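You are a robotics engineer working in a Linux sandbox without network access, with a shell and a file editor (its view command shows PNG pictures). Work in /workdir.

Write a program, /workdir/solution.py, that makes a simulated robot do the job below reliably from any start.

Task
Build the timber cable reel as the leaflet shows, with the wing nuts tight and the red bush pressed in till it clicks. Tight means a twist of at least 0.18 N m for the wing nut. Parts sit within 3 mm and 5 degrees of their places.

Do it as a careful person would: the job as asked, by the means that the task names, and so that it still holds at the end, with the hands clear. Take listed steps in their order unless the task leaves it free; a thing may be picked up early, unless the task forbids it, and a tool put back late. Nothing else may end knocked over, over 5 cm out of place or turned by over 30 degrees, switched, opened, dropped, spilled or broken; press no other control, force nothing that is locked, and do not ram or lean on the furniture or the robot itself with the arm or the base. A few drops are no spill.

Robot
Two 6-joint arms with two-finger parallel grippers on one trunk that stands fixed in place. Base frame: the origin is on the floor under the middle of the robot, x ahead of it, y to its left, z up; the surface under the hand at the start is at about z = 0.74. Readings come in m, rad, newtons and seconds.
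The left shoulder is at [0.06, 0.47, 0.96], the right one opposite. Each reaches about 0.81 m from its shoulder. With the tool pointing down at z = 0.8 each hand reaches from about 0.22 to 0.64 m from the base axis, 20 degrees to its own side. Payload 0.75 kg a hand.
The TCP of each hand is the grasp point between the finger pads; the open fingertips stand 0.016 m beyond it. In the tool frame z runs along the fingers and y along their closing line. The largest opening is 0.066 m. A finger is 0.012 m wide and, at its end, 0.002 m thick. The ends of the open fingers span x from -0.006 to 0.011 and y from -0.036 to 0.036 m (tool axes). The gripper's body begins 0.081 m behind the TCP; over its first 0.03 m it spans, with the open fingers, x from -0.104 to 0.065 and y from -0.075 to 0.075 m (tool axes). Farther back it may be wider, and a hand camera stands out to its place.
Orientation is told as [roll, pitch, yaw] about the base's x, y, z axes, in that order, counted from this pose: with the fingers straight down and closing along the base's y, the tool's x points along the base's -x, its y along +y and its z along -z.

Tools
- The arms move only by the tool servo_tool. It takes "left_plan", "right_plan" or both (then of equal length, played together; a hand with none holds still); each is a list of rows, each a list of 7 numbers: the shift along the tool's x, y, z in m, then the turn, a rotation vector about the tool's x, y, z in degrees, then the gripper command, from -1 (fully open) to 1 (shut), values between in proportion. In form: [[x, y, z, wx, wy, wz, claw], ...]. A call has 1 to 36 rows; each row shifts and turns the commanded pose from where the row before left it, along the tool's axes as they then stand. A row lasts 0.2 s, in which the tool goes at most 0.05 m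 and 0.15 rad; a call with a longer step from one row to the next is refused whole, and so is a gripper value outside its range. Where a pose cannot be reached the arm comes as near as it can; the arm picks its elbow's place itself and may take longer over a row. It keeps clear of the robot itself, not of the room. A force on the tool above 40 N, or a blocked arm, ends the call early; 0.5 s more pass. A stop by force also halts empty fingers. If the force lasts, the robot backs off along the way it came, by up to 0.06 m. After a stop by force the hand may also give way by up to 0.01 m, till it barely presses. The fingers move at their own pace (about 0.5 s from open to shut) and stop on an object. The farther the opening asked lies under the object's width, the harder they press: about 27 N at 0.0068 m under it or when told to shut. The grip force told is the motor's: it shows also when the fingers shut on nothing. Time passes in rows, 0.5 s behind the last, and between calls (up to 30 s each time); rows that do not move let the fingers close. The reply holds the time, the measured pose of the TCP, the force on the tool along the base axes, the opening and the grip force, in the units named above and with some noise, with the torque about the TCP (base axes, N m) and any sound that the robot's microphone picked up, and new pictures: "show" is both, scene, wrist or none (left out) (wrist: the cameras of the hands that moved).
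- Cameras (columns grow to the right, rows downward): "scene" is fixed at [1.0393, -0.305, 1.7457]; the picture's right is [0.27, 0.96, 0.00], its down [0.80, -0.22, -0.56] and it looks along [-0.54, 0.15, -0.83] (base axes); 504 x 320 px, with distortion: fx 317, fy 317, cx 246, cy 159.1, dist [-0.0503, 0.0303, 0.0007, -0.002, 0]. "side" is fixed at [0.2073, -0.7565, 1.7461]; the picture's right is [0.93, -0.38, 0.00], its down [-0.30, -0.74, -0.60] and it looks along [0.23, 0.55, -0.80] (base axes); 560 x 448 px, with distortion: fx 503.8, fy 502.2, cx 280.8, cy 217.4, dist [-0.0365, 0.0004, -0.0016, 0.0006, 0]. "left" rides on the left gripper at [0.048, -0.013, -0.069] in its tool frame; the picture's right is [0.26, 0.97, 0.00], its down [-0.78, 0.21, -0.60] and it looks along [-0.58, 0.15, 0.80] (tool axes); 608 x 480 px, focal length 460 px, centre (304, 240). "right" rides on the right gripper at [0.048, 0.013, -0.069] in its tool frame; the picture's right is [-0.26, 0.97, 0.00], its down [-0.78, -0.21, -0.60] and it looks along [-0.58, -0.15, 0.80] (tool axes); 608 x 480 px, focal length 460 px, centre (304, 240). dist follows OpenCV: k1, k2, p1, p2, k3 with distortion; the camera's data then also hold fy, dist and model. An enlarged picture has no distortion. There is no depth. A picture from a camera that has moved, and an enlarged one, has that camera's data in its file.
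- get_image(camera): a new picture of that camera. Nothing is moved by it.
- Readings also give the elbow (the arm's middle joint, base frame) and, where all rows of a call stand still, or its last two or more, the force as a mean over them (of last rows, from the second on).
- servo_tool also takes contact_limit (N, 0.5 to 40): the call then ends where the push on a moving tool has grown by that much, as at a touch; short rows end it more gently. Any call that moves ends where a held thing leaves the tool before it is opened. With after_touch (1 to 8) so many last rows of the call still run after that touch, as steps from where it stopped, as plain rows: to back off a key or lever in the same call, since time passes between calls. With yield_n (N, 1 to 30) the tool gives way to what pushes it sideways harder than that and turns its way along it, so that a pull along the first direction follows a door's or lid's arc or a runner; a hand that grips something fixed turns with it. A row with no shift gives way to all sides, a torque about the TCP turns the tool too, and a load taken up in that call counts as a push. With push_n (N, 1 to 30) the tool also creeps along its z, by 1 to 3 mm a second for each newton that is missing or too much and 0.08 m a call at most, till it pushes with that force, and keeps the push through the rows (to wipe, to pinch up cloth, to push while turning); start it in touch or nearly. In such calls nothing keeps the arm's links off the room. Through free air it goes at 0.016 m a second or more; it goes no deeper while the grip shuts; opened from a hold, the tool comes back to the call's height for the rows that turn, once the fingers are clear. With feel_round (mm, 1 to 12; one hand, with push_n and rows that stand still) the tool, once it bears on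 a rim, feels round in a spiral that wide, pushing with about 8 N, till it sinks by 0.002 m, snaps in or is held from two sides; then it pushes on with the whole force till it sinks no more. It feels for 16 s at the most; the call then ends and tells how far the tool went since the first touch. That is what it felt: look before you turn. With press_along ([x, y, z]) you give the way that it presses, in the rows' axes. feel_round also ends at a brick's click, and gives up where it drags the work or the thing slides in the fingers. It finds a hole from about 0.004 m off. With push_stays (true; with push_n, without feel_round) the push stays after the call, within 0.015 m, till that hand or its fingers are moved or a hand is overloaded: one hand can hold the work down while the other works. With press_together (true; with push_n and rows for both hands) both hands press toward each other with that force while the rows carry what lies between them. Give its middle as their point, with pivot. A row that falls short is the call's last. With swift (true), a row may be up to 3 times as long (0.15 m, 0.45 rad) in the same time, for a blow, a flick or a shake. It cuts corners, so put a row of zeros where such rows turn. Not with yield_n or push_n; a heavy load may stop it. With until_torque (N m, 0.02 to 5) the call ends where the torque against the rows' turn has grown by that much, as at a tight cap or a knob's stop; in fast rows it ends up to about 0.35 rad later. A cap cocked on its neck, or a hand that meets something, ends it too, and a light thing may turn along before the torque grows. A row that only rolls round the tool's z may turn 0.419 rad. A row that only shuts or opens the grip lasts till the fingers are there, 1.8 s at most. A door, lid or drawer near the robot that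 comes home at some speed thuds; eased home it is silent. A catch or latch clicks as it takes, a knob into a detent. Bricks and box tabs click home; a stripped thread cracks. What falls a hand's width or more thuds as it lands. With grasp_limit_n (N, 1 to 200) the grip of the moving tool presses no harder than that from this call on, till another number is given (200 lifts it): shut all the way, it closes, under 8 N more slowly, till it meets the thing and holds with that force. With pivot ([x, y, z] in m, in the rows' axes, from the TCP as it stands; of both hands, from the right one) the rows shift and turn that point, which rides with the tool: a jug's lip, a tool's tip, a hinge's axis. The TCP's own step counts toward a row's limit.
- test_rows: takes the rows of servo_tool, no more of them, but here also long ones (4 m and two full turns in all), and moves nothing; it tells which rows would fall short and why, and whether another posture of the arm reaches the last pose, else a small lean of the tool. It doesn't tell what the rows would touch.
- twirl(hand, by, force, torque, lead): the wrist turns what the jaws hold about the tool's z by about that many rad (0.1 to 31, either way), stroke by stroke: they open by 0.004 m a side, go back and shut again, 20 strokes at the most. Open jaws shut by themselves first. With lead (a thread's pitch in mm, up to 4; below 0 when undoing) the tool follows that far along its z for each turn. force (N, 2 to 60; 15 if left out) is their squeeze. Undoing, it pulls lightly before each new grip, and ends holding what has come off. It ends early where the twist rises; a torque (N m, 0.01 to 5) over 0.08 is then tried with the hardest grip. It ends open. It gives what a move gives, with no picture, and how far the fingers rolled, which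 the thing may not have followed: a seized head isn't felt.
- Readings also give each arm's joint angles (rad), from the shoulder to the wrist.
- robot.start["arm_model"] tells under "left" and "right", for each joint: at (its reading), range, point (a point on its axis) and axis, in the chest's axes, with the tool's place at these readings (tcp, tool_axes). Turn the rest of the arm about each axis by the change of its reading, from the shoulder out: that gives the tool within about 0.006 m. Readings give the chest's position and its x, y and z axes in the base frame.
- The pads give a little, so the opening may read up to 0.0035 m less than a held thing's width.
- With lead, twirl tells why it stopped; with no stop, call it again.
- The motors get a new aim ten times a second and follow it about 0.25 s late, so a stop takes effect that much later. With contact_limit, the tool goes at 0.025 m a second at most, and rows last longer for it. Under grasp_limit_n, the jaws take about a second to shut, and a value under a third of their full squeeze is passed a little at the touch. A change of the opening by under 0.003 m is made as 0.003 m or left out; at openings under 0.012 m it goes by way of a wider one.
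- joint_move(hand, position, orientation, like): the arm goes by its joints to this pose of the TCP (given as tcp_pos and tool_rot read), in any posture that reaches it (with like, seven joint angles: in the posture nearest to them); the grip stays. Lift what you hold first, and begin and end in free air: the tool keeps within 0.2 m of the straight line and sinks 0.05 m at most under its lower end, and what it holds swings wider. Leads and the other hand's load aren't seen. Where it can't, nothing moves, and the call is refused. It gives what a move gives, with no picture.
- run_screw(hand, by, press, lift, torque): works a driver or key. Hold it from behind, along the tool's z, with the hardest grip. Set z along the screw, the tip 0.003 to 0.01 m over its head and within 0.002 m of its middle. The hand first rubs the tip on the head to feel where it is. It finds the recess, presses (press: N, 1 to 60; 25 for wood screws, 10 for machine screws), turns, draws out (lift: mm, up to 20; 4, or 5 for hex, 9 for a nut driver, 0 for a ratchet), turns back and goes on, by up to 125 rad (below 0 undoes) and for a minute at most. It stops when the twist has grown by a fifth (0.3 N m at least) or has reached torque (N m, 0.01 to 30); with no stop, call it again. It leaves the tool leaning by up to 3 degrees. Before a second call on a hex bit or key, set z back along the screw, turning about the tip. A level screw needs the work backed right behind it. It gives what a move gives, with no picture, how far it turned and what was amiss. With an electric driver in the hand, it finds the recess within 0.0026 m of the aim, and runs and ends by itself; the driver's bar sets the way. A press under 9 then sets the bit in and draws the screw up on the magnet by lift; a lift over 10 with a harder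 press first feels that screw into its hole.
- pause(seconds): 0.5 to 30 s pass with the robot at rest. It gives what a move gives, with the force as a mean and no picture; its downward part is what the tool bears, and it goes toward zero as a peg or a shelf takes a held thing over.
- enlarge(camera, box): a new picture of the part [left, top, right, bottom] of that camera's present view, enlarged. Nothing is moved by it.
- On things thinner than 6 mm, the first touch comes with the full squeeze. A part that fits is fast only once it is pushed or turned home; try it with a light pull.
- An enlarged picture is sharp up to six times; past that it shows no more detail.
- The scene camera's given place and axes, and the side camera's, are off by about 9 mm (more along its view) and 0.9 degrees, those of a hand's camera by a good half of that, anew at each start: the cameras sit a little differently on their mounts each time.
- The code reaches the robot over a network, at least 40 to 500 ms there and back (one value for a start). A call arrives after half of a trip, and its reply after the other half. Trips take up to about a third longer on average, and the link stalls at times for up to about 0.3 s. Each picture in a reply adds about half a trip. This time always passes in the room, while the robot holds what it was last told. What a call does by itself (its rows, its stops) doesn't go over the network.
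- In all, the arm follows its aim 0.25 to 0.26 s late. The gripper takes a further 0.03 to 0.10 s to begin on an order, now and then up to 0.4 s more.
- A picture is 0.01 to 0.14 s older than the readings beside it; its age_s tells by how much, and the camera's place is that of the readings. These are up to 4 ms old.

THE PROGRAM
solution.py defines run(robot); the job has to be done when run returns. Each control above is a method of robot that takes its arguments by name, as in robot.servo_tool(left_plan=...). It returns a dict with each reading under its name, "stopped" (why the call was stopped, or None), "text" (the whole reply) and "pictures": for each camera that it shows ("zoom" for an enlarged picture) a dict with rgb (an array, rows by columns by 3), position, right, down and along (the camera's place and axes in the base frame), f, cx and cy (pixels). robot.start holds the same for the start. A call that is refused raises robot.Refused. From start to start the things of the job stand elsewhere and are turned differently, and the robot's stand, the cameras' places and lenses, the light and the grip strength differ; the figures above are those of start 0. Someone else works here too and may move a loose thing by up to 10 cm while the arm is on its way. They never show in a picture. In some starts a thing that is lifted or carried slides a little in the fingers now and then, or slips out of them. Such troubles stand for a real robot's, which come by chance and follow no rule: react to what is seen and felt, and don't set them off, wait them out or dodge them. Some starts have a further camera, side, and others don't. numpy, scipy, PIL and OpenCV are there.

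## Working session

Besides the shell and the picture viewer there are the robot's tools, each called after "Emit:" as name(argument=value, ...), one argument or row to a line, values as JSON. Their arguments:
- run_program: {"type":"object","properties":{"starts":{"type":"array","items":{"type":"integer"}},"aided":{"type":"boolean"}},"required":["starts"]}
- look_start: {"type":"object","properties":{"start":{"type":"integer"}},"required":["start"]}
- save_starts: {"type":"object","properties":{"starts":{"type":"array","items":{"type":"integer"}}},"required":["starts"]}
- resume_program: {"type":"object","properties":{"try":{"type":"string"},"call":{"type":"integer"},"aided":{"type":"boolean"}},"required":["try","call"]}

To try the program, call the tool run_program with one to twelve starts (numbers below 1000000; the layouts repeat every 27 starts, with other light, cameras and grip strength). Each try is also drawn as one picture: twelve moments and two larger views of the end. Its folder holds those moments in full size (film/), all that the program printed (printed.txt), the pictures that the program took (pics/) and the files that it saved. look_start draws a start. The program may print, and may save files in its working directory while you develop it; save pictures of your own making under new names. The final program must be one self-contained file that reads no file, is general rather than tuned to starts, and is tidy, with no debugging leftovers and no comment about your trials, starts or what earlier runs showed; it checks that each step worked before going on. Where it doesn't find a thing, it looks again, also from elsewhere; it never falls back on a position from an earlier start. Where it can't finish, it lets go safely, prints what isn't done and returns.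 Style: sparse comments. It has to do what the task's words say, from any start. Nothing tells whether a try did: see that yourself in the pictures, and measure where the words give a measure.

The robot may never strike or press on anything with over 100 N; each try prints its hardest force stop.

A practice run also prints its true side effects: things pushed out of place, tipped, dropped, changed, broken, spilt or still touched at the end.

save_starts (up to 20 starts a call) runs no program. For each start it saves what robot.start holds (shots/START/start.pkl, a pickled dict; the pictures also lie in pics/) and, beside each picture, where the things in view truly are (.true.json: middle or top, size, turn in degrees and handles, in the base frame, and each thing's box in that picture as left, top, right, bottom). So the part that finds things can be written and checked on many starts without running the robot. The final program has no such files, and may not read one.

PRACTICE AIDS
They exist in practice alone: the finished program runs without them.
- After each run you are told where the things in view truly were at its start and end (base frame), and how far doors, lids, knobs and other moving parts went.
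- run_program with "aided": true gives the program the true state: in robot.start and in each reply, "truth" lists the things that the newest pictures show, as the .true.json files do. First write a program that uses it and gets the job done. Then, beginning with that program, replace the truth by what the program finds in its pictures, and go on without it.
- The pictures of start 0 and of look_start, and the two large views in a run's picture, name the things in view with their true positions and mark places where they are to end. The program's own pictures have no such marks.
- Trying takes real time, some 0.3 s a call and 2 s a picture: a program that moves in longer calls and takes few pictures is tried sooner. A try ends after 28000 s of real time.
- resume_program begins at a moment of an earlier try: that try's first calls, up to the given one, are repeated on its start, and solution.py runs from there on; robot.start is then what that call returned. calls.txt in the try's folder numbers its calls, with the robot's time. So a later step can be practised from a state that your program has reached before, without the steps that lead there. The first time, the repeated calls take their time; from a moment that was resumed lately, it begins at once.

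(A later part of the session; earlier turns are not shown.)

```bash
cd /workdir; cat src/f_site.py src/x_dev.py
```

```text
# ---------------------------------------------------------------- finding parts

WORK_LOW, WORK_HIGH = np.array([0.14, -0.84]), np.array([0.9, 0.76])


class Part:
    """A loose part and where it was seen."""

    def __init__(self, kind, T, rest, score=1.0):
        self.kind, self.T, self.rest, self.score = kind, T, rest, score
        self.failed, self.hops, self.doubts, self.begun = [], 0, 0, None

    @property
    def middle(self):
        return put(self.T, self.kind.middle)

    @property
    def support(self):
        return (self.T @ inv(self.rest.T))[2, 3]

    def rests(self):
        """The ways in which it may be set down."""
        return {self.kind.rests[0], self.rest} if self.rest in self.kind.rests else self.kind.rests

    def end_over_end(self):
        """The same lying tube or stave, with its other end taken for its top."""
        flip = pose(self.kind.middle * (0, 0, 2), rot(X * np.pi))
        rest = self.rest
        if rest not in self.kind.rests:
            rest = copy.copy(rest)
            rest.T = rest.T @ flip
        return Part(self.kind, self.T @ flip, rest, self.score)

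    def variants(self):
        """Its pose, turned and rocked as far as an outline seen from above leaves open."""
        middle = pose(self.kind.middle)
        rocked = [self.T @ middle @ pose(R=rot(rock)) for rock in self.rest.rocks]
        return [nudge(T, np.r_[np.zeros(5), yaw]) @ inv(middle) for T in rocked for yaw in self.rest.play]

    def seated(self, seen, support):
        """The resting pose on that support which is nearest to a seen pose."""
        R = seen[:3, :3] @ self.rest.T[:3, :3].T
        T = flat(0, 0, support, np.arctan2(R[1, 0] - R[0, 1], R[0, 0] + R[1, 1])) @ self.rest.T
        return moved(T, (put(seen, self.kind.middle) - put(T, self.kind.middle)) * (1, 1, 0))


def from_above(view, image, low, cell, size, z):
    """The image laid on the level z, with rows along x and columns along y."""
    R, t = view.camera[:3, :3].T, np.r_[low, z] - view.eye
    K = np.array([[view.f, 0, view.centre[0]], [0, view.f, view.centre[1]], [0, 0, 1]])
    H = K @ R @ np.stack([Y * cell, X * cell, t], 1)
    rows, columns = np.ogrid[:size[0], :size[1]]
    ahead = H[2, 0] * columns + H[2, 1] * rows + H[2, 2] > 0.02
    laid = cv2.warpPerspective(image, H, (int(size[1]), int(size[0])), flags=cv2.INTER_LINEAR | cv2.WARP_INVERSE_MAP)
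    return laid * (ahead[..., None] if laid.ndim == 3 else ahead)


def outline_matches(view, kind, rest, support, window=None, count=6):
    """Poses at which a top of this outline is brighter than what lies round it."""
    cell, z = np.clip(rest.extent / 16, 1 * MM, 3 * MM), support + rest.level
    reach = 1.25 * (view.eye[2] - z)
    border = view.on_level(np.array([(0, 0), (1, 0), (0, 1), (1, 1)]) * view.size, z)[:, :2]
    low = np.max([WORK_LOW, view.eye[:2] - reach, border.min(0) - kind.radius] + ([window[0]] if window else []), 0)
    high = np.min([WORK_HIGH, view.eye[:2] + reach, border.max(0) + kind.radius] + ([window[1]] if window else []), 0)
    size = ((high - low) / cell).astype(int)
    if size.min() < 20:
        return []
    bright = np.log((view.rgb.min(2) if kind.colour == 'steel' else view.rgb.max(2)).astype(np.float32) + 12)
    laid = blur(from_above(view, blur(bright, max(0.5, 0.4 * cell * view.f / reach)), low, cell, size, z), 0.7)
    slope = np.stack([cv2.Sobel(laid, cv2.CV_32F, *d, scale=0.125) for d in ((0, 1), (1, 0))], -1)
    shown = cv2.erode(from_above(view, view.open, low, cell, size, z).astype(np.float32), np.ones((3, 3)))
    slope = blur(slope * (shown / (np.linalg.norm(slope, axis=2) + 0.03))[..., None], 0.9)
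    half = int(rest.extent / cell) + 2
    scores = []
    for yaw in rest.yaws:
        R = rot(Z * yaw)
        kernel = np.zeros((2 * half + 1, 2 * half + 1, 2), np.float32)
        spots = np.round((rest.outline.points @ R.T)[:, :2] / cell).astype(int) + half
        np.add.at(kernel, tuple(spots.T), (np.cross(Z, rest.outline.along) @ R.T)[:, :2] / len(spots))
        scores.append(sum(cv2.filter2D(slope[..., k], -1, kernel[..., k], borderType=cv2.BORDER_CONSTANT) for k in (0, 1)))
    best = np.max(scores, axis=0)
    peaks = np.argwhere((best > 0.33) & (best == cv2.dilate(best, np.ones((half + 1,) * 2))))
    peaks = sorted(map(tuple, peaks), key=lambda peak: -best[peak])[:count]
    return [(flat(*(low + np.array(peak) * cell), support, rest.yaws[np.argmax([s[peak] for s in scores])]) @ rest.T,
             float(best[peak])) for peak in peaks]


def wooden_discs(view):
    """Middles of the flanges without a blue hub, for a camera whose pose is only roughly known."""
    cell = 8 * MM
    size = ((WORK_HIGH - WORK_LOW) / cell).astype(int)
    wood, blue, shown = (from_above(view, blur(mask, 1.5), WORK_LOW, cell, size, BENCH + PLY).astype(np.float32)
                         for mask in (view.hue('wood'), view.hue('blue'), view.open))
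    radii = np.hypot(*np.ogrid[-20:21, -20:21]) * cell

    def share(mask, zone):
        kernel = (zone / zone.sum()).astype(np.float32)
        return cv2.filter2D(mask, -1, kernel) / np.maximum(cv2.filter2D(shown, -1, kernel), 0.6)

    score = share(wood, radii < 0.112) - share(wood, (radii > 0.13) & (radii < 0.16)) - 10 * share(blue, radii < 0.06)
    peaks = np.argwhere((score > 0.55) & (score == cv2.dilate(score, np.ones((25, 25)))))
    return [(score[tuple(peak)], flat(*(WORK_LOW + peak * cell), BENCH)) for peak in peaks]


def has_colour(view, kind, rest, T):
    """Whether the top of the part, at that pose, has the colour that it should."""
    top = rest.outline.points + np.cross(Z, rest.outline.along) * min(rest.extent / 9, 3 * MM) + Z * rest.level
    points = put(T @ inv(rest.T), top)
    uv = view.project(points[view.shows(points)])
    if len(uv) < 0.5 * len(points):
        return False
    if kind is UPPER:
        hub = view.project(put(T, polygon(16.5 * MM, 31 * MM, 20)))
        return sample(view.hue('blue'), hub).mean() > 0.3
    wood, pale, red, blue = (sample(view.hue(name), uv) for name in ('wood', 'pale', 'red', 'blue'))
    return {'wood': np.maximum(wood, pale).mean() > 0.6, 'red': red.mean() > 0.6,
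            'steel': (wood + red + blue).mean() < 0.5}[kind.colour]


def find_parts(views, kind, rests, supports, window=None, others=()):
    """The parts of that kind in the pictures, the surest first."""
    found = []
    for view in views:
        for rest, support in itertools.product(rests, supports):
            for T, match in outline_matches(view, kind, rest, support, window, kind.count + 2):
                if has_colour(view, kind, rest, T):
                    T = best_pose([view], kind.shape, Part(kind, T, rest).variants(), square(2 * MM, 1 * MM), 2, others)[1]
                    fit = Fit([view], kind.shape, T, [4 * MM, 4 * MM, 3 * MM, 0.015, 0.015, 0.1], (5, 3, 2), others)
                    part = Part(kind, fit.T, rest, match * fit.share)
                    part.T = part.seated(fit.T, support)
                    found += [part] * (part.score > 0.3 and fit.seen > 20)
        view.shed()
    parts, apart = [], min(kind.radius, 16 * MM) * 1.1
    for part in sorted(found, key=lambda part: -part.score):
        twin = next((other for other in parts if norm((other.middle - part.middle)[:2]) < apart), None)
        if twin is None:
            parts.append(part)
        elif twin.rest is part.rest and norm(twin.middle - part.middle) < 6 * MM:
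            twin.score += 0.15 * part.score
    return sorted(parts, key=lambda part: -part.score)


def unexplained(view, kind, others):
    """The view without the edges of known things, and without those far from the kind's colour."""
    wanted = {'wood': np.maximum(view.hue('wood'), view.hue('pale')), 'red': view.hue('red'),
              'steel': view.rgb.min(2) * (1 - view.hue('wood')) > np.median(view.rgb.min(2))}[kind.colour]
    mask = cv2.dilate(wanted.astype(np.uint8), np.ones((7, 7), np.uint8))
    for shape, T in others:
        points, along = view.edges(shape, T, [thing for thing in others if thing[1] is not T])
        for ends in view.project(put(T, points[:, None] + along[:, None] * [[-0.5], [0.5]] * shape.step)):
            cv2.line(mask, *map(tuple, np.round(ends).astype(int).tolist()), 0, 5)
    plain = copy.copy(view)
    plain.grains = {5: 1.8 * blur(view.grain(0.5) * mask[..., None], 5)}
    return plain


def likely_poses(view, kind, starts, shifts):
    """The best few attitudes at each of the places where the picture is most like the part."""
    scans = [view.scan(kind.shape, T, shifts, 5, (), 60) for T in starts]
    scores = np.array([total / np.maximum(count, 1) for total, count in scans])
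    rank = scores.max(0) / (1 + np.linalg.norm(shifts, axis=1) / 0.04)
    for count in (40, 25, 15, 15):
        near = np.linalg.norm(shifts - shifts[rank.argmax()], axis=1) < max(10 * MM, kind.radius / 2)
        for k in np.argsort((scores * near).max(1))[-count:]:
            yield moved(starts[k], shifts[(scores[k] * near).argmax()])
        scores, rank = scores * ~near, rank * ~near


def find_tumbled(views, kind, place, reach, others):
    """The parts of that kind that lie or lean in any way over that place, the surest first."""
    def fit(pictures, T, reaches, play=1.0):
        return Fit(pictures, kind.shape, T, play * np.repeat([0.01, 0.2], 3), reaches, others, pivot=kind.middle)

    starts = [pose(place - R @ kind.middle, R) for R in kind.attitudes()]
    starts = [moved(T, Z * (place[2] - kind.lowest(T))) for T in starts]
    shifts, found = np.array([shift for shift in square(reach, 3 * MM) if norm(shift) < 1.1 * reach]), []
    for view in views:
        rough = [fit([view], T, (14, 9, 5, 3)) for T in likely_poses(unexplained(view, kind, others), kind, starts, shifts)]
        for single in sorted(rough, key=lambda single: single.share)[-10:]:
            sight = unit(put(single.T, kind.middle) - view.eye)
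            for T in [single.T] + [fit(views, moved(single.T, sight * d * MM), (12, 7, 4, 2)).T for d in (0, -10, 10)]:
                checks = [fit([one], T, (14, 9, 5, 2), 0.3) for one in views]
                share, seen = np.mean([(check.share, check.seen) for check in checks], axis=0)
                if share > (0.77 if kind in SMALL else 0.7) and seen > 30 and kind.lowest(T) > BENCH - 5 * MM:
                    found.append(as_it_lies(kind, T, share))
        if any(part.score > 0.85 for part in found):
            break
    return sorted(found, key=lambda part: -part.score)


def as_it_lies(kind, seen, score):
    """The part in a usual rest if the seen pose is near one, else in a rest of its own."""
    for rest, spin in itertools.product(kind.rests, np.arange(0, 2 * np.pi, kind.tumbles[1] or 0.05)):
        T = seen @ flat(0, 0, 0, spin)
        if lean_of(T @ inv(rest.T)) < 0.07 + 0.75 * np.abs(rest.rocks).max():
            part = Part(kind, T, rest, score)
            part.T = part.seated(T, max(put(T, kind.middle)[2] - put(rest.T, kind.middle)[2], BENCH))
            return part
    foot = np.r_[put(seen, kind.middle)[:2], kind.lowest(seen)]
    return Part(kind, seen, Rest(moved(seen, -foot), 0, [polygon(kind.radius, 0, 8)], play=(-6, 0, 6)), score)


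# ---------------------------------------------------------------- the bench and what stands on it

CELL = 2 * MM
TRUNK_EDGE = np.array([0.189, 0.854])
GRID = np.round((WORK_HIGH - WORK_LOW) / CELL).astype(int)
CELLS = np.stack(np.meshgrid(*(WORK_LOW[k] + np.arange(GRID[k]) * CELL for k in (0, 1)), indexing='ij'), -1)
RACK_FLOOR, RACK_TOP, BOARD_TOP = 6 * MM, 18 * MM, 8 * MM
RACK = Shape(1).bulk(box((-93, 93), (-111, 111), (0, 6))).bulk(box((-79, 79), (-96, 96), (0, 18)))
BOARD = Shape(1).bulk(box((-24, 81), (-111, 111), (0, 8)))
for across in (-0.09, -0.03, 0.03, 0.09):
    BOARD.bulk(cylinder(7 * MM, 0, 15.5 * MM) + Y * across).bulk(cylinder(3 * MM, 0, 14.5 * MM) + (0.06, across, 0))


def cell_of(points):
    index = np.minimum(np.maximum((np.asarray(points)[..., :2] - WORK_LOW) / CELL + 0.5, 0), GRID - 1).astype(int)
    return index[..., 0], index[..., 1]


def grown(image, radius):
    n = 2 * int(round(radius / CELL)) + 1
    return cv2.dilate(image, cv2.getStructuringElement(cv2.MORPH_ELLIPSE, (n, n)))


def depth_in(mask):
    return cv2.distanceTransform(mask.astype(np.uint8), cv2.DIST_L2, 5) * CELL


def largest(mask):
    count, labels, stats, _ = cv2.connectedComponentsWithStats(mask.astype(np.uint8))
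    return labels == 1 + np.argmax(stats[1:, 4]) if count > 1 else mask


def distance_to(point):
    return np.linalg.norm(CELLS - point[:2], axis=2)


def paint(things):
    """The height over the bench of (shape, pose) pairs."""
    heights = np.zeros(GRID, np.float32)
    hulls = [put(T, hull) for shape, T in things for hull in shape.hulls]
    for hull in sorted(hulls, key=lambda hull: hull[:, 2].max()):
        outline = np.round((hull[:, 1::-1] - WORK_LOW[::-1]) / CELL * 16).astype(np.int32)
        cv2.fillConvexPoly(heights, cv2.convexHull(outline), float(hull[:, 2].max() - BENCH), shift=4)
    return heights


class Bench:
    """Where the bench top was seen, and how high the leaflet stands."""

    def __init__(self):
        self.plain, self.tints = np.zeros(GRID), {}

    def laid(self, view):
        colours = from_above(view, blur(view.rgb, 1.5), WORK_LOW, CELL, GRID, BENCH)
        near = distance_to(view.eye) < 1.3 * (view.eye[2] - BENCH)
        r, g, b = np.moveaxis(np.log(blur(colours, 1.0) + 4), 2, 0)
        return np.stack([g - r, g - b], -1), g, near & (from_above(view, view.open, WORK_LOW, CELL, GRID, BENCH) > 0.99)

    def learn_tint(self, views, flange):
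        """The bench's colour for one camera, from round the lower flange."""
        ring = np.abs(distance_to(at(flange)) - 0.145) < 0.012
        samples = np.vstack([tint[ring & shown] for tint, _, shown in map(self.laid, views)])
        counts = [(np.abs(samples - tint).max(1) < 0.03).sum() for tint in samples[::50]]
        self.tints[views[0].arm] = samples[::50][np.argmax(counts)]

    def add(self, view):
        tint, light, shown = self.laid(view)
        off = np.abs(tint - self.tints[view.arm]).max(2)
        if (shown & (off < 0.05)).sum() > 1500:
            light = light - np.median(light[shown & (off < 0.05)])
            self.plain += shown & (off < 0.06) & (light > -0.55) & (light < 0.35)

    def top(self, footprints):
        """The cells that are bench, given those on which known things stand."""
        known = (self.plain > 0) | (grown(footprints.astype(np.uint8), 10 * MM) > 0)
        return largest(depth_in(depth_in(~known) < 6 * MM) > 10 * MM)

    @staticmethod
    def leaflet(top):
        """The leaflet leans back from the front of the large notch that it hides in the bench top."""
        flanked = (np.cumsum(top, axis=1) > 0) & (np.cumsum(top[:, ::-1], axis=1) > 0)[:, ::-1]
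        core = largest(depth_in(~top & flanked & (CELLS[..., 0] > 0.4)) > 30 * MM).astype(np.uint8)
        if core.any():
            cv2.fillConvexPoly(core, cv2.convexHull(cv2.findNonZero(core)), 1)
        notch = (grown(core, 28 * MM) > 0) | (grown(core, 46 * MM) > 0) & ~top
        return np.minimum(np.cumsum(np.cumsum(notch, axis=0) > 0, axis=0) * CELL * 3.5, 0.34).astype(np.float32) * (notch | ~top)


class Room:
    """The room that a hand has above a map of heights."""

    def __init__(self, heights):
        self.layers = {margin: grown(heights, margin * MM) + BENCH for margin in (2, 6, 10, 20)}

    def over(self, points, margin):
        return float((points[:, 2] - self.layers[margin][cell_of(points)]).min())

    def cost(self, T, opening):
        """How tight it is for the hand at T; infinite where it would touch."""
        tips, body = hand_at(T, opening)
        if self.over(tips, 2) < -0.4 * MM or self.over(body, 6) < 3 * MM:
            return np.inf
        return (0.8 * (self.over(tips, 6) < -0.4 * MM) + 0.2 * (self.over(tips, 10) < -0.4 * MM)
                + 0.6 * (self.over(body, 10) < 8 * MM) + 0.2 * (self.over(body, 20) < 14 * MM))


def meets_trunk(T, opening, margin=0.0):
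    return T[0, 3] < 0.46 and (np.vstack(hand_at(T, opening))[:, ::2] < TRUNK_EDGE + margin).all(1).any()


def hand_at(T, opening):
    return (put(T, np.vstack(fingers(FINGER_SKIN, opening))),
            put(T, np.vstack([PALM_SKIN] + fingers(KNUCKLE_SKIN, opening))))

import sys, os, pickle, gzip, time, traceback
sys.path.insert(0, '/workdir/dev')
from hook import Logged
DEV = {}
def log(*a):
    r = DEV['robot']
    print('%d %.0f' % (r.n, r.clock), *a, file=DEV['f'], flush=True)
def snap(tag, view, items, others=(), arm=None):
    if arm is not None:
        pickle.dump(dict(n=DEV['robot'].n, jpg=cv2.imencode('.jpg', view.rgb, [1, 97])[1], f=view.f, side=arm.side, q=view.q, error=arm.error, load=view.load, width=view.width, lens=arm.lens,
            kind=KINDS.index(arm.part.kind), grasp=arm.part.kind.grasps.index(arm.grasp), held=arm.held, truth=arm.reply.get('truth')), DEV['hf']); DEV['hf'].flush()
    img = np.ascontiguousarray(view.rgb[..., ::-1]).copy()
    img = cv2.resize(img, None, fx=1.5, fy=1.5, interpolation=cv2.INTER_CUBIC)
    for k, (s, T) in enumerate(items):
        for u in view.project(put(T, view.edges(s, T, others if k == 0 else ())[0])):
            cv2.circle(img, tuple(int(x) for x in np.round(((u + .5) * 1.5 - .5) * 16)), 16, [(0, 0, 255), (0, 255, 0)][k % 2], -1, cv2.LINE_AA, 4)
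    cv2.putText(img, '%d %s' % (DEV['robot'].n, tag), (5, 22), 0, .8, (0, 255, 255), 2)
    os.makedirs('snaps', exist_ok=True)
    cv2.imwrite('snaps/%04d_%s.jpg' % (DEV['robot'].n, tag), img, [1, 85])
    DEV.setdefault('views', {})[DEV['robot'].n] = 1
    pickle.dump((DEV['robot'].n, tag, view.arm and (view.arm.side, view.arm.error, view.load), [T for _, T in items]), DEV['sf']); DEV['sf'].flush()
def rep(tag, arm):
    if tag in ('shut',): return
    r = arm.reply
    log('   ', tag, 'p', at(arm.tool) * 1e3, 'q6 %.3f' % r['right_joint angles'][6], 'w %.1f' % (r['right_width'] * 1e3), 'F', r['right_contact_force'], 'Tz', r['right_wrist_torque'][2], r['stopped'], r.get('sound', ''), 'sl', arm.slack * 1e3,
          [(t['centre'], t['tilt'], t['yaw']) for t in r.get('truth', []) if ('nut' in t['name'] or 'bush' in t['name']) and t['centre'][2] > .85] if r['pictures'] else '')
def _ids():
    d = {}
    for i, k in enumerate(KINDS):
        d['k%d' % i] = k; d['s%d' % i] = k.shape
        for j, r in enumerate(k.rests): d['r%d_%d' % (i, j)] = r
        for j, g in enumerate(k.grasps): d['g%d_%d' % (i, j)] = g
    for c in (Job, Arm, Part, Bench, View, Rest, Shape): d['c' + c.__name__] = c
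    return d
def save(job, name):
    ids = {id(v): k for k, v in _ids().items()}; ids[id(job.robot)] = 'robot'
    class P(pickle.Pickler):
        def persistent_id(s, o): return ids.get(id(o))
    keep = [(a, a.reply, a.looked) for a in job.arms]
    for a in job.arms: a.reply = {k: ({} if k == 'pictures' else v) for k, v in a.reply.items()}; a.looked = None
    b = job.bench; job.bench = copy.copy(b)
    job.bench.plain = b.plain.astype(np.float16)
    os.makedirs('ck', exist_ok=True)
    with gzip.open(name, 'wb', 1) as f: P(f, 2).dump(job)
    job.bench = b
    for a, r, l in keep: a.reply, a.looked = r, l
def restore(name, robot):
    ids = _ids(); ids['robot'] = robot
    class U(pickle.Unpickler):
        def persistent_load(s, k): return ids[k]
    job = U(gzip.open(name)).load()
    b = job.bench; b.plain = b.plain.astype(float)
    return job
class Fake:
    def __init__(s, robot):
        s.start = pickle.load(open('/workdir/shots/0/start.pkl', 'rb'))
def run(robot):
    np.set_printoptions(precision=1, suppress=True, linewidth=190)
    resumed = robot.start['clock'] > 0
    n0 = 0
    if resumed:
        import glob
        key = np.array([robot.start['right_tcp_pos'][i] + robot.start['left_tcp_pos'][i] for i in (0, 1)])
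        print('key', key * 1e3, robot.start['clock'])
        want = open('/workdir/dev/resume.txt').read().split()
        name = glob.glob('/workdir/runs/%s/ck/%04d_*.pkl' % (want[0], int(want[1])))[0]
        print(name)
        n0 = int(os.path.basename(name).split('_')[0])
    robot = Logged(robot, n0)
    DEV.update(robot=robot, f=open('dbg.txt', 'w'), sf=open('snaps.pkl', 'wb'), hf=open('held.pkl', 'wb'))
    if resumed:
        job = restore(name, robot); log('resumed', name)
        for a in job.arms: a.read(robot.start)
        for p in job.loose:
            for k, v in Part(p.kind, p.T, p.rest).__dict__.items(): p.__dict__.setdefault(k, v)
        for k, v in Job(Fake(robot)).__dict__.items(): job.__dict__.setdefault(k, v)
    else:
        job = Job(robot)
    step = job.step
    def stepped():
        r = robot.last
        if job.top is not None and 'right_tcp_pos' in r and 'left_tcp_pos' in r:
            del job.step
            save(job, 'ck/%04d_%.4f_%.4f.pkl' % (robot.n, r['right_tcp_pos'][0] + r['left_tcp_pos'][0], r['right_tcp_pos'][1] + r['left_tcp_pos'][1]))
            job.step = stepped
        log('=== step', len(job.built), 'cpu', round(time.process_time()), 'pics', robot.npic)
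        return step()
    job.step = stepped
    try:
        if 'experiment' in globals(): experiment(job)
        else:
            trouble = job.work()
            job.finish()
            print('Not done: %s (%s).' % (job.undone(), trouble) if trouble else 'The reel is built.')
    except BaseException:
        log(traceback.format_exc()); print(traceback.format_exc()[-300:])
    print('built', len(job.built), 'calls', robot.n, 'pics', robot.npic, 'cpu', round(time.process_time()), 'clock', robot.clock)
```

```bash
cd /workdir; cat src/d_parts.py; cat dev/off.py; cat dev/dry.py; ls -t dev | head -8
```

```text
# ---------------------------------------------------------------- the hand

HALF_TIP = 4.8 * MM
KNUCKLE = np.array([(-32, 0, -45), (-32, 11, -45), (21, 3, -45), (21, 28, -45)]) * MM
FINGER = np.vstack([box((-0.85, 8.7), (0, 1.65), (15.7,)), KNUCKLE])
FINGER_SHADE = np.vstack([FINGER, KNUCKLE - Z * 17 * MM])


def fingers(points, width):
    return [(points + Y * width / 2) * (1, side, 1) for side in (-1, 1)]


def skin(corners, step):
    """Points on the faces of a convex body."""
    found = []
    for a, b, c in corners[ConvexHull(corners).simplices]:
        n = int(max(norm(b - a), norm(c - a), norm(c - b)) / step * 1.5) + 1
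        found += [a + (b - a) * i / n + (c - a) * j / n for i in range(n + 1) for j in range(n + 1 - i)]
    found = np.vstack([corners, found])
    return found[np.union1d(np.arange(len(corners)), np.unique(np.round(found / step), axis=0, return_index=True)[1])]


def finger_edges():
    """The outline of the open fingers' ends, as their own camera sees it."""
    shape = Shape(2 * MM)
    ends = np.array([(9, 1.65, 15.7), (15.15, 14.4, -14.3), (-1, 0, 15.7), (-11.15, 2.67, -14.3), (9, 0, 15.7)]) * MM
    for points in fingers(ends, OPENING):
        shape.line(points[0], points[1]).line(points[2], points[3]).line(points[2], points[4], 1 * MM)
    return shape, np.vstack(fingers(ends[[2, 4]], OPENING))


FINGER_EDGES, FINGER_TIPS = finger_edges()
FINGER_SKIN = skin(FINGER, 4 * MM)
PALM_SKIN = np.vstack([skin(piece, 12 * MM) for piece in (
    box((-27, 17), (-75, 75), (-75, -105)), box((38, 64), (-36, 36), (-68, -100)),
    box((-112, -30), (-30, 30), (-96, -145)), cylinder(42 * MM, -0.24, -0.1))])
KNUCKLE_SKIN = skin(box((-28, 21), (0, 24), (-45, -75)), 10 * MM)


class Grasp:
    """The tool's pose on a part, with the pads on contact and the fingertips bite beyond it.

    In a sure hold the opening reads no more than give under the width."""

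    def __init__(self, contact, closing, pointing, width, bite, room=6 * MM, cost=0.0, aside=0.0, give=4.7 * MM):
        R = np.stack([np.cross(closing, pointing), closing, pointing], 1)
        self.T = pose(contact - R @ (PAD + aside, 0, TIP - bite), R)
        self.contact, self.width, self.cost, self.give = np.asarray(contact, float), width, cost, give
        self.opening = min(width + 2 * room, OPENING)
        self.tilt = float(np.arccos(np.clip(-pointing[2], -1, 1)))


def low_grasp(contact, closing, down, tilt, width, depth, **more):
    """A leaning grasp whose lowest fingertip corner is that deep under the contact."""
    s, c, off = abs(np.sin(tilt)), np.cos(tilt), HALF_TIP * max(1 - abs(tilt) / 0.7, 0)
    return Grasp(contact, closing, rot(closing * tilt) @ down, width, depth * c - off * s,
                 aside=np.sign(tilt) * (off * c + depth * s - HALF_TIP), **more)


def fan(closings, tilts):
    """Closing and pointing directions, leaning from straight down about the closing line."""
    return [(n, rot(n * tilt * DEG) @ -Z, tilt * DEG) for n in closings for tilt in tilts]


AROUND = [heading(a) for a in np.arange(0, 360, 30) * DEG]


# ---------------------------------------------------------------- the parts (origins at their feet)

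PLY, FLOOR, ROD_TOP = 16 * MM, 7 * MM, 126 * MM
DECK = 114 * MM
RIM_RADIUS = 120.25 * MM
THREAD, PITCH, SPIGOT = 6.7 * MM, 1.25 * MM, 7.5 * MM
RODS = polygon(56 * MM, 0, 4, np.pi / 4)


class Rest:
    """A way to lie on a flat top, with the outline seen from above at that level."""

    def __init__(self, T, level, outlines, span=0, step=15, play=None, rocks=((0, 0, 0),), leans=()):
        self.T, self.level, self.yaws = T, level, np.arange(0, span or 1, step) * DEG
        self.releases = [(0, T)] + [(0.3, lean) for lean in leans]
        self.play, self.rocks = np.array(play or ((-12, -6, 0, 6, 12) if span else (0,))) * DEG, np.array(rocks) * DEG
        self.extent = float(np.linalg.norm(outlines[0][:, :2], axis=1).max())
        self.outline = Shape(max(1.2 * MM, self.extent / 30))
        for corners in outlines:
            self.outline.loop(corners * (1, 1, 0))


class Kind:
    """A sort of part. Tumbles are the lean and the spin, in degrees, within which all its looks occur."""

    def __init__(self, name, count, shape, colour, weight, rests, grasps, tumbles, close_up=None):
        self.name, self.count, self.shape, self.colour, self.weight = name, count, shape, colour, weight
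        self.rests, self.grasps, self.tumbles, self.close_up = rests, grasps, np.array(tumbles) * DEG, close_up or shape
        self.is_round = not tumbles[1]
        corners = np.vstack(shape.hulls)
        self.middle = (corners.min(0) + corners.max(0)) / 2
        self.radius = float(np.linalg.norm(corners - self.middle, axis=1).max())
        self.skin = np.vstack([skin(hull, max(8 * MM, self.radius / 6)) for hull in shape.hulls])

    def lowest(self, T):
        return float(put(T, self.skin)[:, 2].min())

    def attitudes(self):
        step = min(12 * MM / self.radius, 0.33) / (1 + self.is_round)
        return [rot(heading(way) * lean) @ rot(Z * spin) for lean in np.arange(0, self.tumbles[0] + step / 2, step)
                for way in np.linspace(0, 2 * np.pi, int(2 * np.pi * np.sin(lean) / step) + 2)[1:]
                for spin in np.arange(0, self.tumbles[1] or step, step)]


def annulus(outer, inner):
    return [polygon(outer, 0, 24), polygon(inner, 0, 16)[::-1]]


def oblong(length, width):
    return [np.array([(1, 1, 0), (-1, 1, 0), (-1, -1, 0), (1, -1, 0)]) * (length, width, 0) / 2]


def octagon(apothem, z):
    return polygon(apothem / np.cos(np.pi / 8), z, 8)


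def rod_end(shape, rod, low, top):
    return shape.ring(2.8 * MM, top, rod, 1.2 * MM).drum(3.9 * MM, low, top - 3 * MM, rod).bulk(
        cylinder(4 * MM, low, top) + rod)


def lower_flange():
    shape = Shape(7 * MM).ring(RIM_RADIUS, PLY, step=4 * MM).ring(83.3 * MM, PLY).loop(octagon(61.9 * MM, PLY))
    shape.ring(81.4 * MM, 13.8 * MM, facing=(-1, 0.7)).ring(81.4 * MM, FLOOR, facing=(-1, -0.15))
    shape.loop(octagon(63.8 * MM, 13.8 * MM), facing=(1, 0.7)).loop(octagon(63.8 * MM, FLOOR), facing=(1, -0.15))
    shape.ring(14.5 * MM, PLY, step=4 * MM).ring(10.4 * MM, FLOOR, step=4 * MM, facing=(-1, 0))
    for rod in RODS:
        rod_end(shape, rod, 99 * MM, ROD_TOP).drum(3.9 * MM, PLY, 99 * MM, rod, sides=False)
    return shape.bulk(cylinder(RIM_RADIUS, 0, PLY))


def upper_flange():
    shape = Shape(3 * MM).ring(RIM_RADIUS, PLY, step=5 * MM).ring(RIM_RADIUS, 0.3 * MM, step=8 * MM, facing=(1, -0.1))
    shape.ring(20 * MM, 31.6 * MM).ring(13.25 * MM, 31.6 * MM).ring(20 * MM, PLY, facing=(1, -0.1))
    arrow = np.array([(-24, 99.8), (8, 99.8), (8, 105), (26, 97), (8, 89), (8, 94.2), (-24, 94.2)])
    for k, rod in enumerate(RODS):
        shape.ring(4.6 * MM, PLY, rod, 1.5 * MM)
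        shape.loop(put(flat(0, 0, PLY, k * np.pi / 2), np.c_[arrow, np.zeros(7)] * MM), 6 * MM)
    shape.drum(20 * MM, PLY, 31.6 * MM).drum(RIM_RADIUS, 0, PLY, sides=False)
    grasps = [Grasp(Z * 25 * MM, n, a, 40 * MM, 6.5 * MM - 5 * MM * abs(tilt), 9 * MM)
              for n, a, tilt in fan(AROUND, (0, -15, 15, 30))]
    rest = Rest(np.eye(4), PLY, [polygon(RIM_RADIUS, 0, 48)], play=range(-45, 45, 3))
    return Kind('upper flange', 1, shape, 'wood', 3.5, [rest], grasps, (20, 90))


def tube():
    length = 114 * MM
    shape = Shape(5 * MM).drum(12.9 * MM, 0, length).ring(12.9 * MM, 0.7 * MM, step=3 * MM, facing=(1, -0.1))
    for z, up in ((length, 1), (0, -1)):
        shape.ring(12.2 * MM, z, step=2 * MM, facing=(0, up)).ring(10.4 * MM, z, step=2 * MM, facing=(0, up))
    rests = [Rest(np.eye(4), length, [polygon(10 * MM, 0, 24)[::-1]]),
             Rest(pose((-length / 2, 0, 13 * MM), rot(Y * np.pi / 2)), 13 * MM, oblong(length, 24 * MM), 180, 5)]
    grasps = [Grasp(Z * (length - 12 * MM), n, a, 26 * MM, 8 * MM, 8 * MM)
              for n, a, _ in fan(AROUND, (0, -15, 15, -30, 30, -45, 45, -60, 60, -75, 75))]
    return Kind('tube', 1, shape, 'steel', 1.0, rests, grasps, (90, 0))


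def stave_profile(inset, z):
    a = np.linspace(-1, 1, 9) * np.arcsin((30.4 * MM - 1.2 * inset) / (81.5 * MM - inset))
    back = [heading(b) * (81.5 * MM - inset) - X * 73.05 * MM for b in a]
    face = [np.array([inset - 8.45 * MM, side * (26.05 * MM - 0.67 * inset), 0]) for side in (1, -1)]
    return np.array(back + face) + Z * z


def stave():
    """Its x points out of the reel, through the rounded back."""
    top, shoulder, foot = stave_profile(0.65 * MM, 0.1), stave_profile(0, 98.4 * MM), stave_profile(0, 1.2 * MM)
    shape = Shape(4 * MM).loop(top, 2.5 * MM, (-1, -0.45)).loop(shoulder, 2.5 * MM, (1, 0.45))
    close_up = Shape(2 * MM).loop(top, 1.5 * MM).loop(shoulder, 1.2 * MM, (1, 0.45))
    for version in (shape, close_up):
        version.loop(foot, facing=(1, 0)).solid(np.vstack([top, shoulder, stave_profile(0, 0)]))
        for k in (0, 8, 9, 10):
            version.line(foot[k], shoulder[k])
    rests = [Rest(np.eye(4), 99 * MM, [shoulder], 360, 10)]
    for side, level, width in ((-1, 10.5 * MM, 60 * MM), (1, 16 * MM, 52 * MM)):
        T = pose((-side * 0.05, 0, 8.1 * MM), rot(Y * side * np.pi / 2))
        rests.append(Rest(T, level, oblong(0.1, width), 180, 5))
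    # Leaning forward, the hand's camera sees the stave's foot.
    grasps = [Grasp(Z * 89 * MM, n, a, 16.2 * MM, 7 * MM, cost=1.2 * (tilt <= 0))
              for n, a, tilt in fan((X, -X), range(-75, 76, 15))]
    grasps += [Grasp((2 * MM, 0, 80 * MM), n, a, 59.7 * MM, 3 * MM, cost=1.5)
               for n, a, tilt in fan((Y, -Y), range(-90, 91, 15)) if abs(tilt) > 0.7]
    return Kind('stave', 8, shape, 'wood', 0.4, rests, grasps, (90, 360), close_up)


def washer():
    shape = Shape(1.5 * MM).ring(11.7 * MM, 4 * MM).ring(5.15 * MM, 4 * MM).drum(12 * MM, 0, 4 * MM, sides=False)
    shape.ring(12 * MM, 0.3 * MM, step=3 * MM, facing=(1, -0.1))
    grasps = [low_grasp(Z * 2 * MM, n, -Z, tilt, 24 * MM, 2 * MM, give=3.1 * MM)
              for n, _, tilt in fan(AROUND, (0, -15, 15, -30, 30, 40))]
    return Kind('washer', 4, shape, 'steel', 0.1, [Rest(np.eye(4), 4 * MM, annulus(11.7 * MM, 5.15 * MM))], grasps, (70, 0))


def wing_nut():
    """Its x runs along the wings."""
    wing = np.array([(7.7, 2.7), (14, 7), (17, 14), (16, 20), (12.4, 21), (5.8, 10)]) * MM
    shape = Shape(1.6 * MM).ring(7.9 * MM, 0.5 * MM).ring(7.9 * MM, 9.5 * MM).drum(7.9 * MM, 0, 10 * MM)
    shape.ring(5.1 * MM, 10 * MM, facing=(0, 1)).ring(5.1 * MM, 0, facing=(0, -1))
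    for side in (-1, 1):
        faces = [np.c_[side * wing[:, 0], np.full(6, y), wing[:, 1]] for y in (-1.75 * MM, 1.75 * MM)]
        shape.solid(np.vstack(faces))
        for face in faces:
            for a, b in zip(face, face[1:]):
                shape.line(a, b)
    half = np.c_[np.vstack([(7.9 * MM, 0), wing]) - (0, 10.5 * MM), np.zeros(7)]
    lying = pose((0, -10.5 * MM, 8 * MM), rot(-X * np.pi / 2))
    # Let go on the edge of its barrel, it falls upright.
    leans = [pose(Z * 3.2 * MM, rot(X * side * 24 * DEG)) for side in (-1, 1)]
    rests = [Rest(np.eye(4), 10 * MM, annulus(7.7 * MM, 5.1 * MM), 180, play=range(-90, 90, 6), leans=leans),
             Rest(lying, 10 * MM, [np.vstack([half, half[::-1] * (-1, 1, 1)])], 360, 15,
                  rocks=[Z * roll for roll in range(-20, 21, 10)] + [X * -30])]
    grasps = [Grasp(Z * 14.5 * MM, n, a, 34 * MM, bite * MM, 5 * MM, cost + 0.7 * (0.7 < abs(tilt) < 1.2), give=2 * MM)
              for bite, cost in ((4.5, 0), (1.5, 1)) for n, a, tilt in fan((X, -X), range(-135, 136, 15))]
    # A lying nut that is hard to get at is taken by the barrel's ends, or slantwise.
    holds = [((0, -4.5, 5), Z, 10, 3.5, 1.5)]
    for hand in (-1, 1):
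        for contact, slant, width in (((4 * hand, 0, 10), 1.11, 31), ((hand, 0, 13.5), 2.1, 32.7)):
            holds += [(contact, unit(Z + slant * hand * X), width, depth, cost) for depth, cost in ((4, 1.8), (2, 3.5))]
    grasps += [low_grasp(np.array(contact) * MM, side * n, Y, tilt * DEG, width * MM, depth * MM, room=5 * MM, cost=cost)
               for contact, n, width, depth, cost in holds for side in (-1, 1)
               for tilt in (-47, -43, -30, -15, 0, 15, 30, 43, 47) if depth > 2 or abs(tilt) > 40]
    grasps += [Grasp(Z * 6 * MM, n, -Z, 16 * MM, 4 * MM, aside=-2 * MM) for n in (Y, -Y)]
    return Kind('wing nut', 4, shape, 'steel', 0.1, rests, grasps, (130, 180))


def bush():
    top = 14.5 * MM
    shape = Shape(2.5 * MM).ring(19.2 * MM, top).ring(10 * MM, top, facing=(0, 1)).drum(19.2 * MM, 7.5 * MM, top)
    shape.ring(19.2 * MM, 7.5 * MM, facing=(1, -0.1)).drum(12.8 * MM, 0, 7.5 * MM, sides=False)
    grasps = [Grasp(Z * 11.5 * MM, n, a, 38.4 * MM, 3 * MM, 7 * MM) for n, a, _ in fan(AROUND, (0, -15, 15, -30, 30, 45))]
    return Kind('bush', 1, shape, 'red', 0.1, [Rest(np.eye(4), top, annulus(19.2 * MM, 10 * MM))], grasps, (100, 0))


RIM = Shape(5 * MM).ring(RIM_RADIUS, PLY)
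OUTLINE = Shape(5 * MM).ring(RIM_RADIUS, PLY, facing=(-1, 0)).ring(RIM_RADIUS, 0.5 * MM, facing=(1, 0))
LOWER = lower_flange()
KINDS = TUBE, STAVE, UPPER, WASHER, NUT, BUSH = tube(), stave(), upper_flange(), washer(), wing_nut(), bush()
SMALL = WASHER, NUT, BUSH
BY_BARREL = NUT.grasps[-2:]
ON_COLLAR = [Grasp(Z * 14.5 * MM, n, -Z, 27 * MM, 0, 0) for n in AROUND]
BY_WINGS = Grasp(Z * 14.5 * MM, X, -Z, 34 * MM, 6.5 * MM, 5 * MM, aside=-PAD)
from lib import *
import gzip,os,time
_x=open('/workdir/src/x_dev.py').read()
exec(_x[_x.index('def _ids'):_x.index('class Fake')])
class Rob:
    class Refused(Exception): pass
    def __init__(s): s.start=pickle.load(open('/workdir/shots/0/start.pkl','rb'))
def ck(run,call):
    fs=sorted(glob.glob('/workdir/runs/%s/ck/*.pkl'%run))
    f=[f for f in fs if int(os.path.basename(f)[:4])<=call][-1]
    r=Rob(); job=restore(f,r)
    for k,v in Job(r).__dict__.items(): job.__dict__.setdefault(k,v)
    for p in job.loose:
        for k,v in Part(p.kind,p.T,p.rest).__dict__.items(): p.__dict__.setdefault(k,v)
    return job
def draw(job,marks=(),scale=1.4):
    h=job.heights()
    im=np.zeros(tuple(GRID)+(3,),np.uint8); im[job.top]=(70,110,70)
    im[h>0]=cv2.applyColorMap(np.clip(np.sqrt(h/0.34)*255,0,255).astype(np.uint8),cv2.COLORMAP_JET)[h>0]
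    def px(p): c=cell_of(p); return int(c[1]),int(c[0])
    for a in job.arms:
        for r in (.4,.5,.58): cv2.circle(im,(int((a.base[1]-WORK_LOW[1])/CELL),int((a.base[0]-WORK_LOW[0])/CELL)),int(r/CELL),(200,200,200),1)
    for m in marks: cv2.circle(im,px(m),3,(255,0,255),-1)
    for p in job.loose:
        if p.kind is NUT: cv2.line(im,px(p.middle),px(p.middle+p.T[:3,2]*.03),(255,255,255),1)
    return cv2.resize(im[::-1,::-1],None,fx=scale,fy=scale,interpolation=cv2.INTER_NEAREST)
"""Kinematic dry run of the planner over survey checkpoints."""
from maps import *
import off,lib,multiprocessing,traceback
EV=[]
def _log(*a):
    if a[0] in('pick','set','TROUBLE','fetch','shift','site','drag'): EV.append(a)
lib.log=_log
def follow(s,path,**k):
    path=list(path); s.parked=False
    for q in path:
        if meets_trunk(s.chain(q)[0],s.opening or s._w): EV.append(('TRUNK',s.side,at(s.true(q))*1e3)); break
    if path: s.q=path[-1]
    return True
Arm.follow=follow; Arm.send=lambda s,*a,**k:True; Arm._w=0.007
Arm.width=property(lambda s: s.opening if s.opening>0 else s._w)
Arm.twist=property(lambda s:0.0)
Arm.settle=lambda s,*a,**k:0
def dip(s,point,z,*a): s.q=s.dipped(point,z); return z
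Arm.dip=dip
def press(s,goal,*a): s.glide(goal); return 0
Arm.press=press
def td(s,goal,w): s.line_up(goal,PADS); s.q=s.solve(goal,-.06)
Arm.touch_down=td
def roll(s,a,*x,**k): s.q=s.q+ROLL*a; return True
Arm.roll=roll; Arm.look=lambda s:True
_pick=Job.pick
def pick(s,arm,part,grasp): arm._w=grasp.width-1.5*MM; return _pick(s,arm,part,grasp)
Job.pick=pick
_drag=Job.drag
def drag(s,t): s.right._w=.007; return _drag(s,t)
Job.drag=drag
Job.see=lambda s,v,part,*a:part.T
Job.see_reel=lambda s,*a,**k:s.reel
Job.see_held=lambda s,arm,v:(None,None)
Job.confirm=lambda s,*a:None
Job.find_reel=lambda s:s.view_of(s.right,at(s.reel),.36)
def aside(s,seat):
    if s.view_of(s.left, at(s.reel) + Z * 0.07, 0.36, lean=0.6, beside=True) is None: EV.append(('NOASIDE',))
    return s.reel@seat@inv(s.right.held)
Job.aim_from_aside=aside
def start_nut(s,seat):
    arm=s.right; seats = [moved(seat, Z * THREAD) @ flat(0, 0, 0, turn) for turn in TURNS]
    seat = min(seats, key=lambda seat: abs(arm.unchain(s.reel @ seat @ inv(arm.held))[5] + FIRST_TURN / 2))
    g=s.approach(seat,Z*.025); arm.line_up(g,at(arm.held)); return seat
Job.start_nut=start_nut
def wind(s,nut):
    arm=s.right; nut.T,arm.opening=s.reel@nut.begun,BY_WINGS.opening
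    s.go(arm,s.by_wings(nut)@BACK); arm.glide(s.by_wings(nut)); arm.glide(arm.raised(arm.tool@BACK,0)); s.record(nut,moved(nut.begun,-Z*THREAD))
Job.wind=wind
Job.press_home=lambda s,b:s.record(b,b.begun)
def scatter(job,rng,kinds):
    for p in job.loose:
        if p.kind in kinds:
            h=job.heights(p); free=depth_in(job.top&(h==0))
            for _ in range(500):
                if p.kind is NUT: xy=np.array([rng.uniform(.24,.7),rng.uniform(-.5,.45)])
                else: xy=p.middle[:2]+heading(rng.uniform(0,7))[:2]*rng.uniform(.03,.1)
                if free[cell_of(xy)]>(p.rest.extent+2*MM) and min(norm(xy-a.base[:2]) for a in job.arms)<.68 and xy[0]>.23:
                    p.T=flat(*xy,BENCH,rng.uniform(0,7))@p.rest.T; break
def one(arg):
    l,seed=arg; del EV[:]; job=ck(R[l],9999) if l!=17 else ck('029_start125',41); t=time.process_time()
    for a in job.arms: a.parked=False
    if seed: scatter(job,np.random.default_rng(seed*100+l),(NUT,BUSH,TUBE) if seed%2==0 else (NUT,))
    err=None
    try:
        for i in range(90):
            if not job.step(): break
        else: raise Trouble('loop')
    except Exception as e:
        err=repr(e) if isinstance(e,Trouble) else traceback.format_exc()
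        os.chdir('/tmp'); save(job,'/tmp/dry_%d_%d.pkl'%(l,seed))
    picks=[e for e in EV if e[0]=='pick']
    out='%2d/%d built %2d picks %s cpu %.0f'%(l,seed,len(job.built),' '.join('%s%d'%(k.name[:2],sum(e[2]==k.name for e in picks)) for k in KINDS),time.process_time()-t)
    out+=' '+str([e for e in EV if e[0] in('TRUNK','NOASIDE')][:2] or '')
    if err: out+=' '+err+str([(p.kind.name[:4],np.round(p.middle[:2],3).tolist()) for p in job.loose if p.kind.name in err])
    if os.environ.get('V'): out+='\n'+'\n'.join(' '.join(map(str,e)) for e in EV)
    return out
if __name__=='__main__':
    seeds=[int(s) for s in sys.argv[1].split(',')]; ls=[int(a) for a in sys.argv[2:]] or sorted(R)
    with multiprocessing.Pool(2) as P:
        for o in P.imap(one,[(l,s) for s in seeds for l in ls]): print(o,flush=True)
t.py
e14.py
e13.py
dry.py
maps.py
e12.py
e11.py
kn2.py
```

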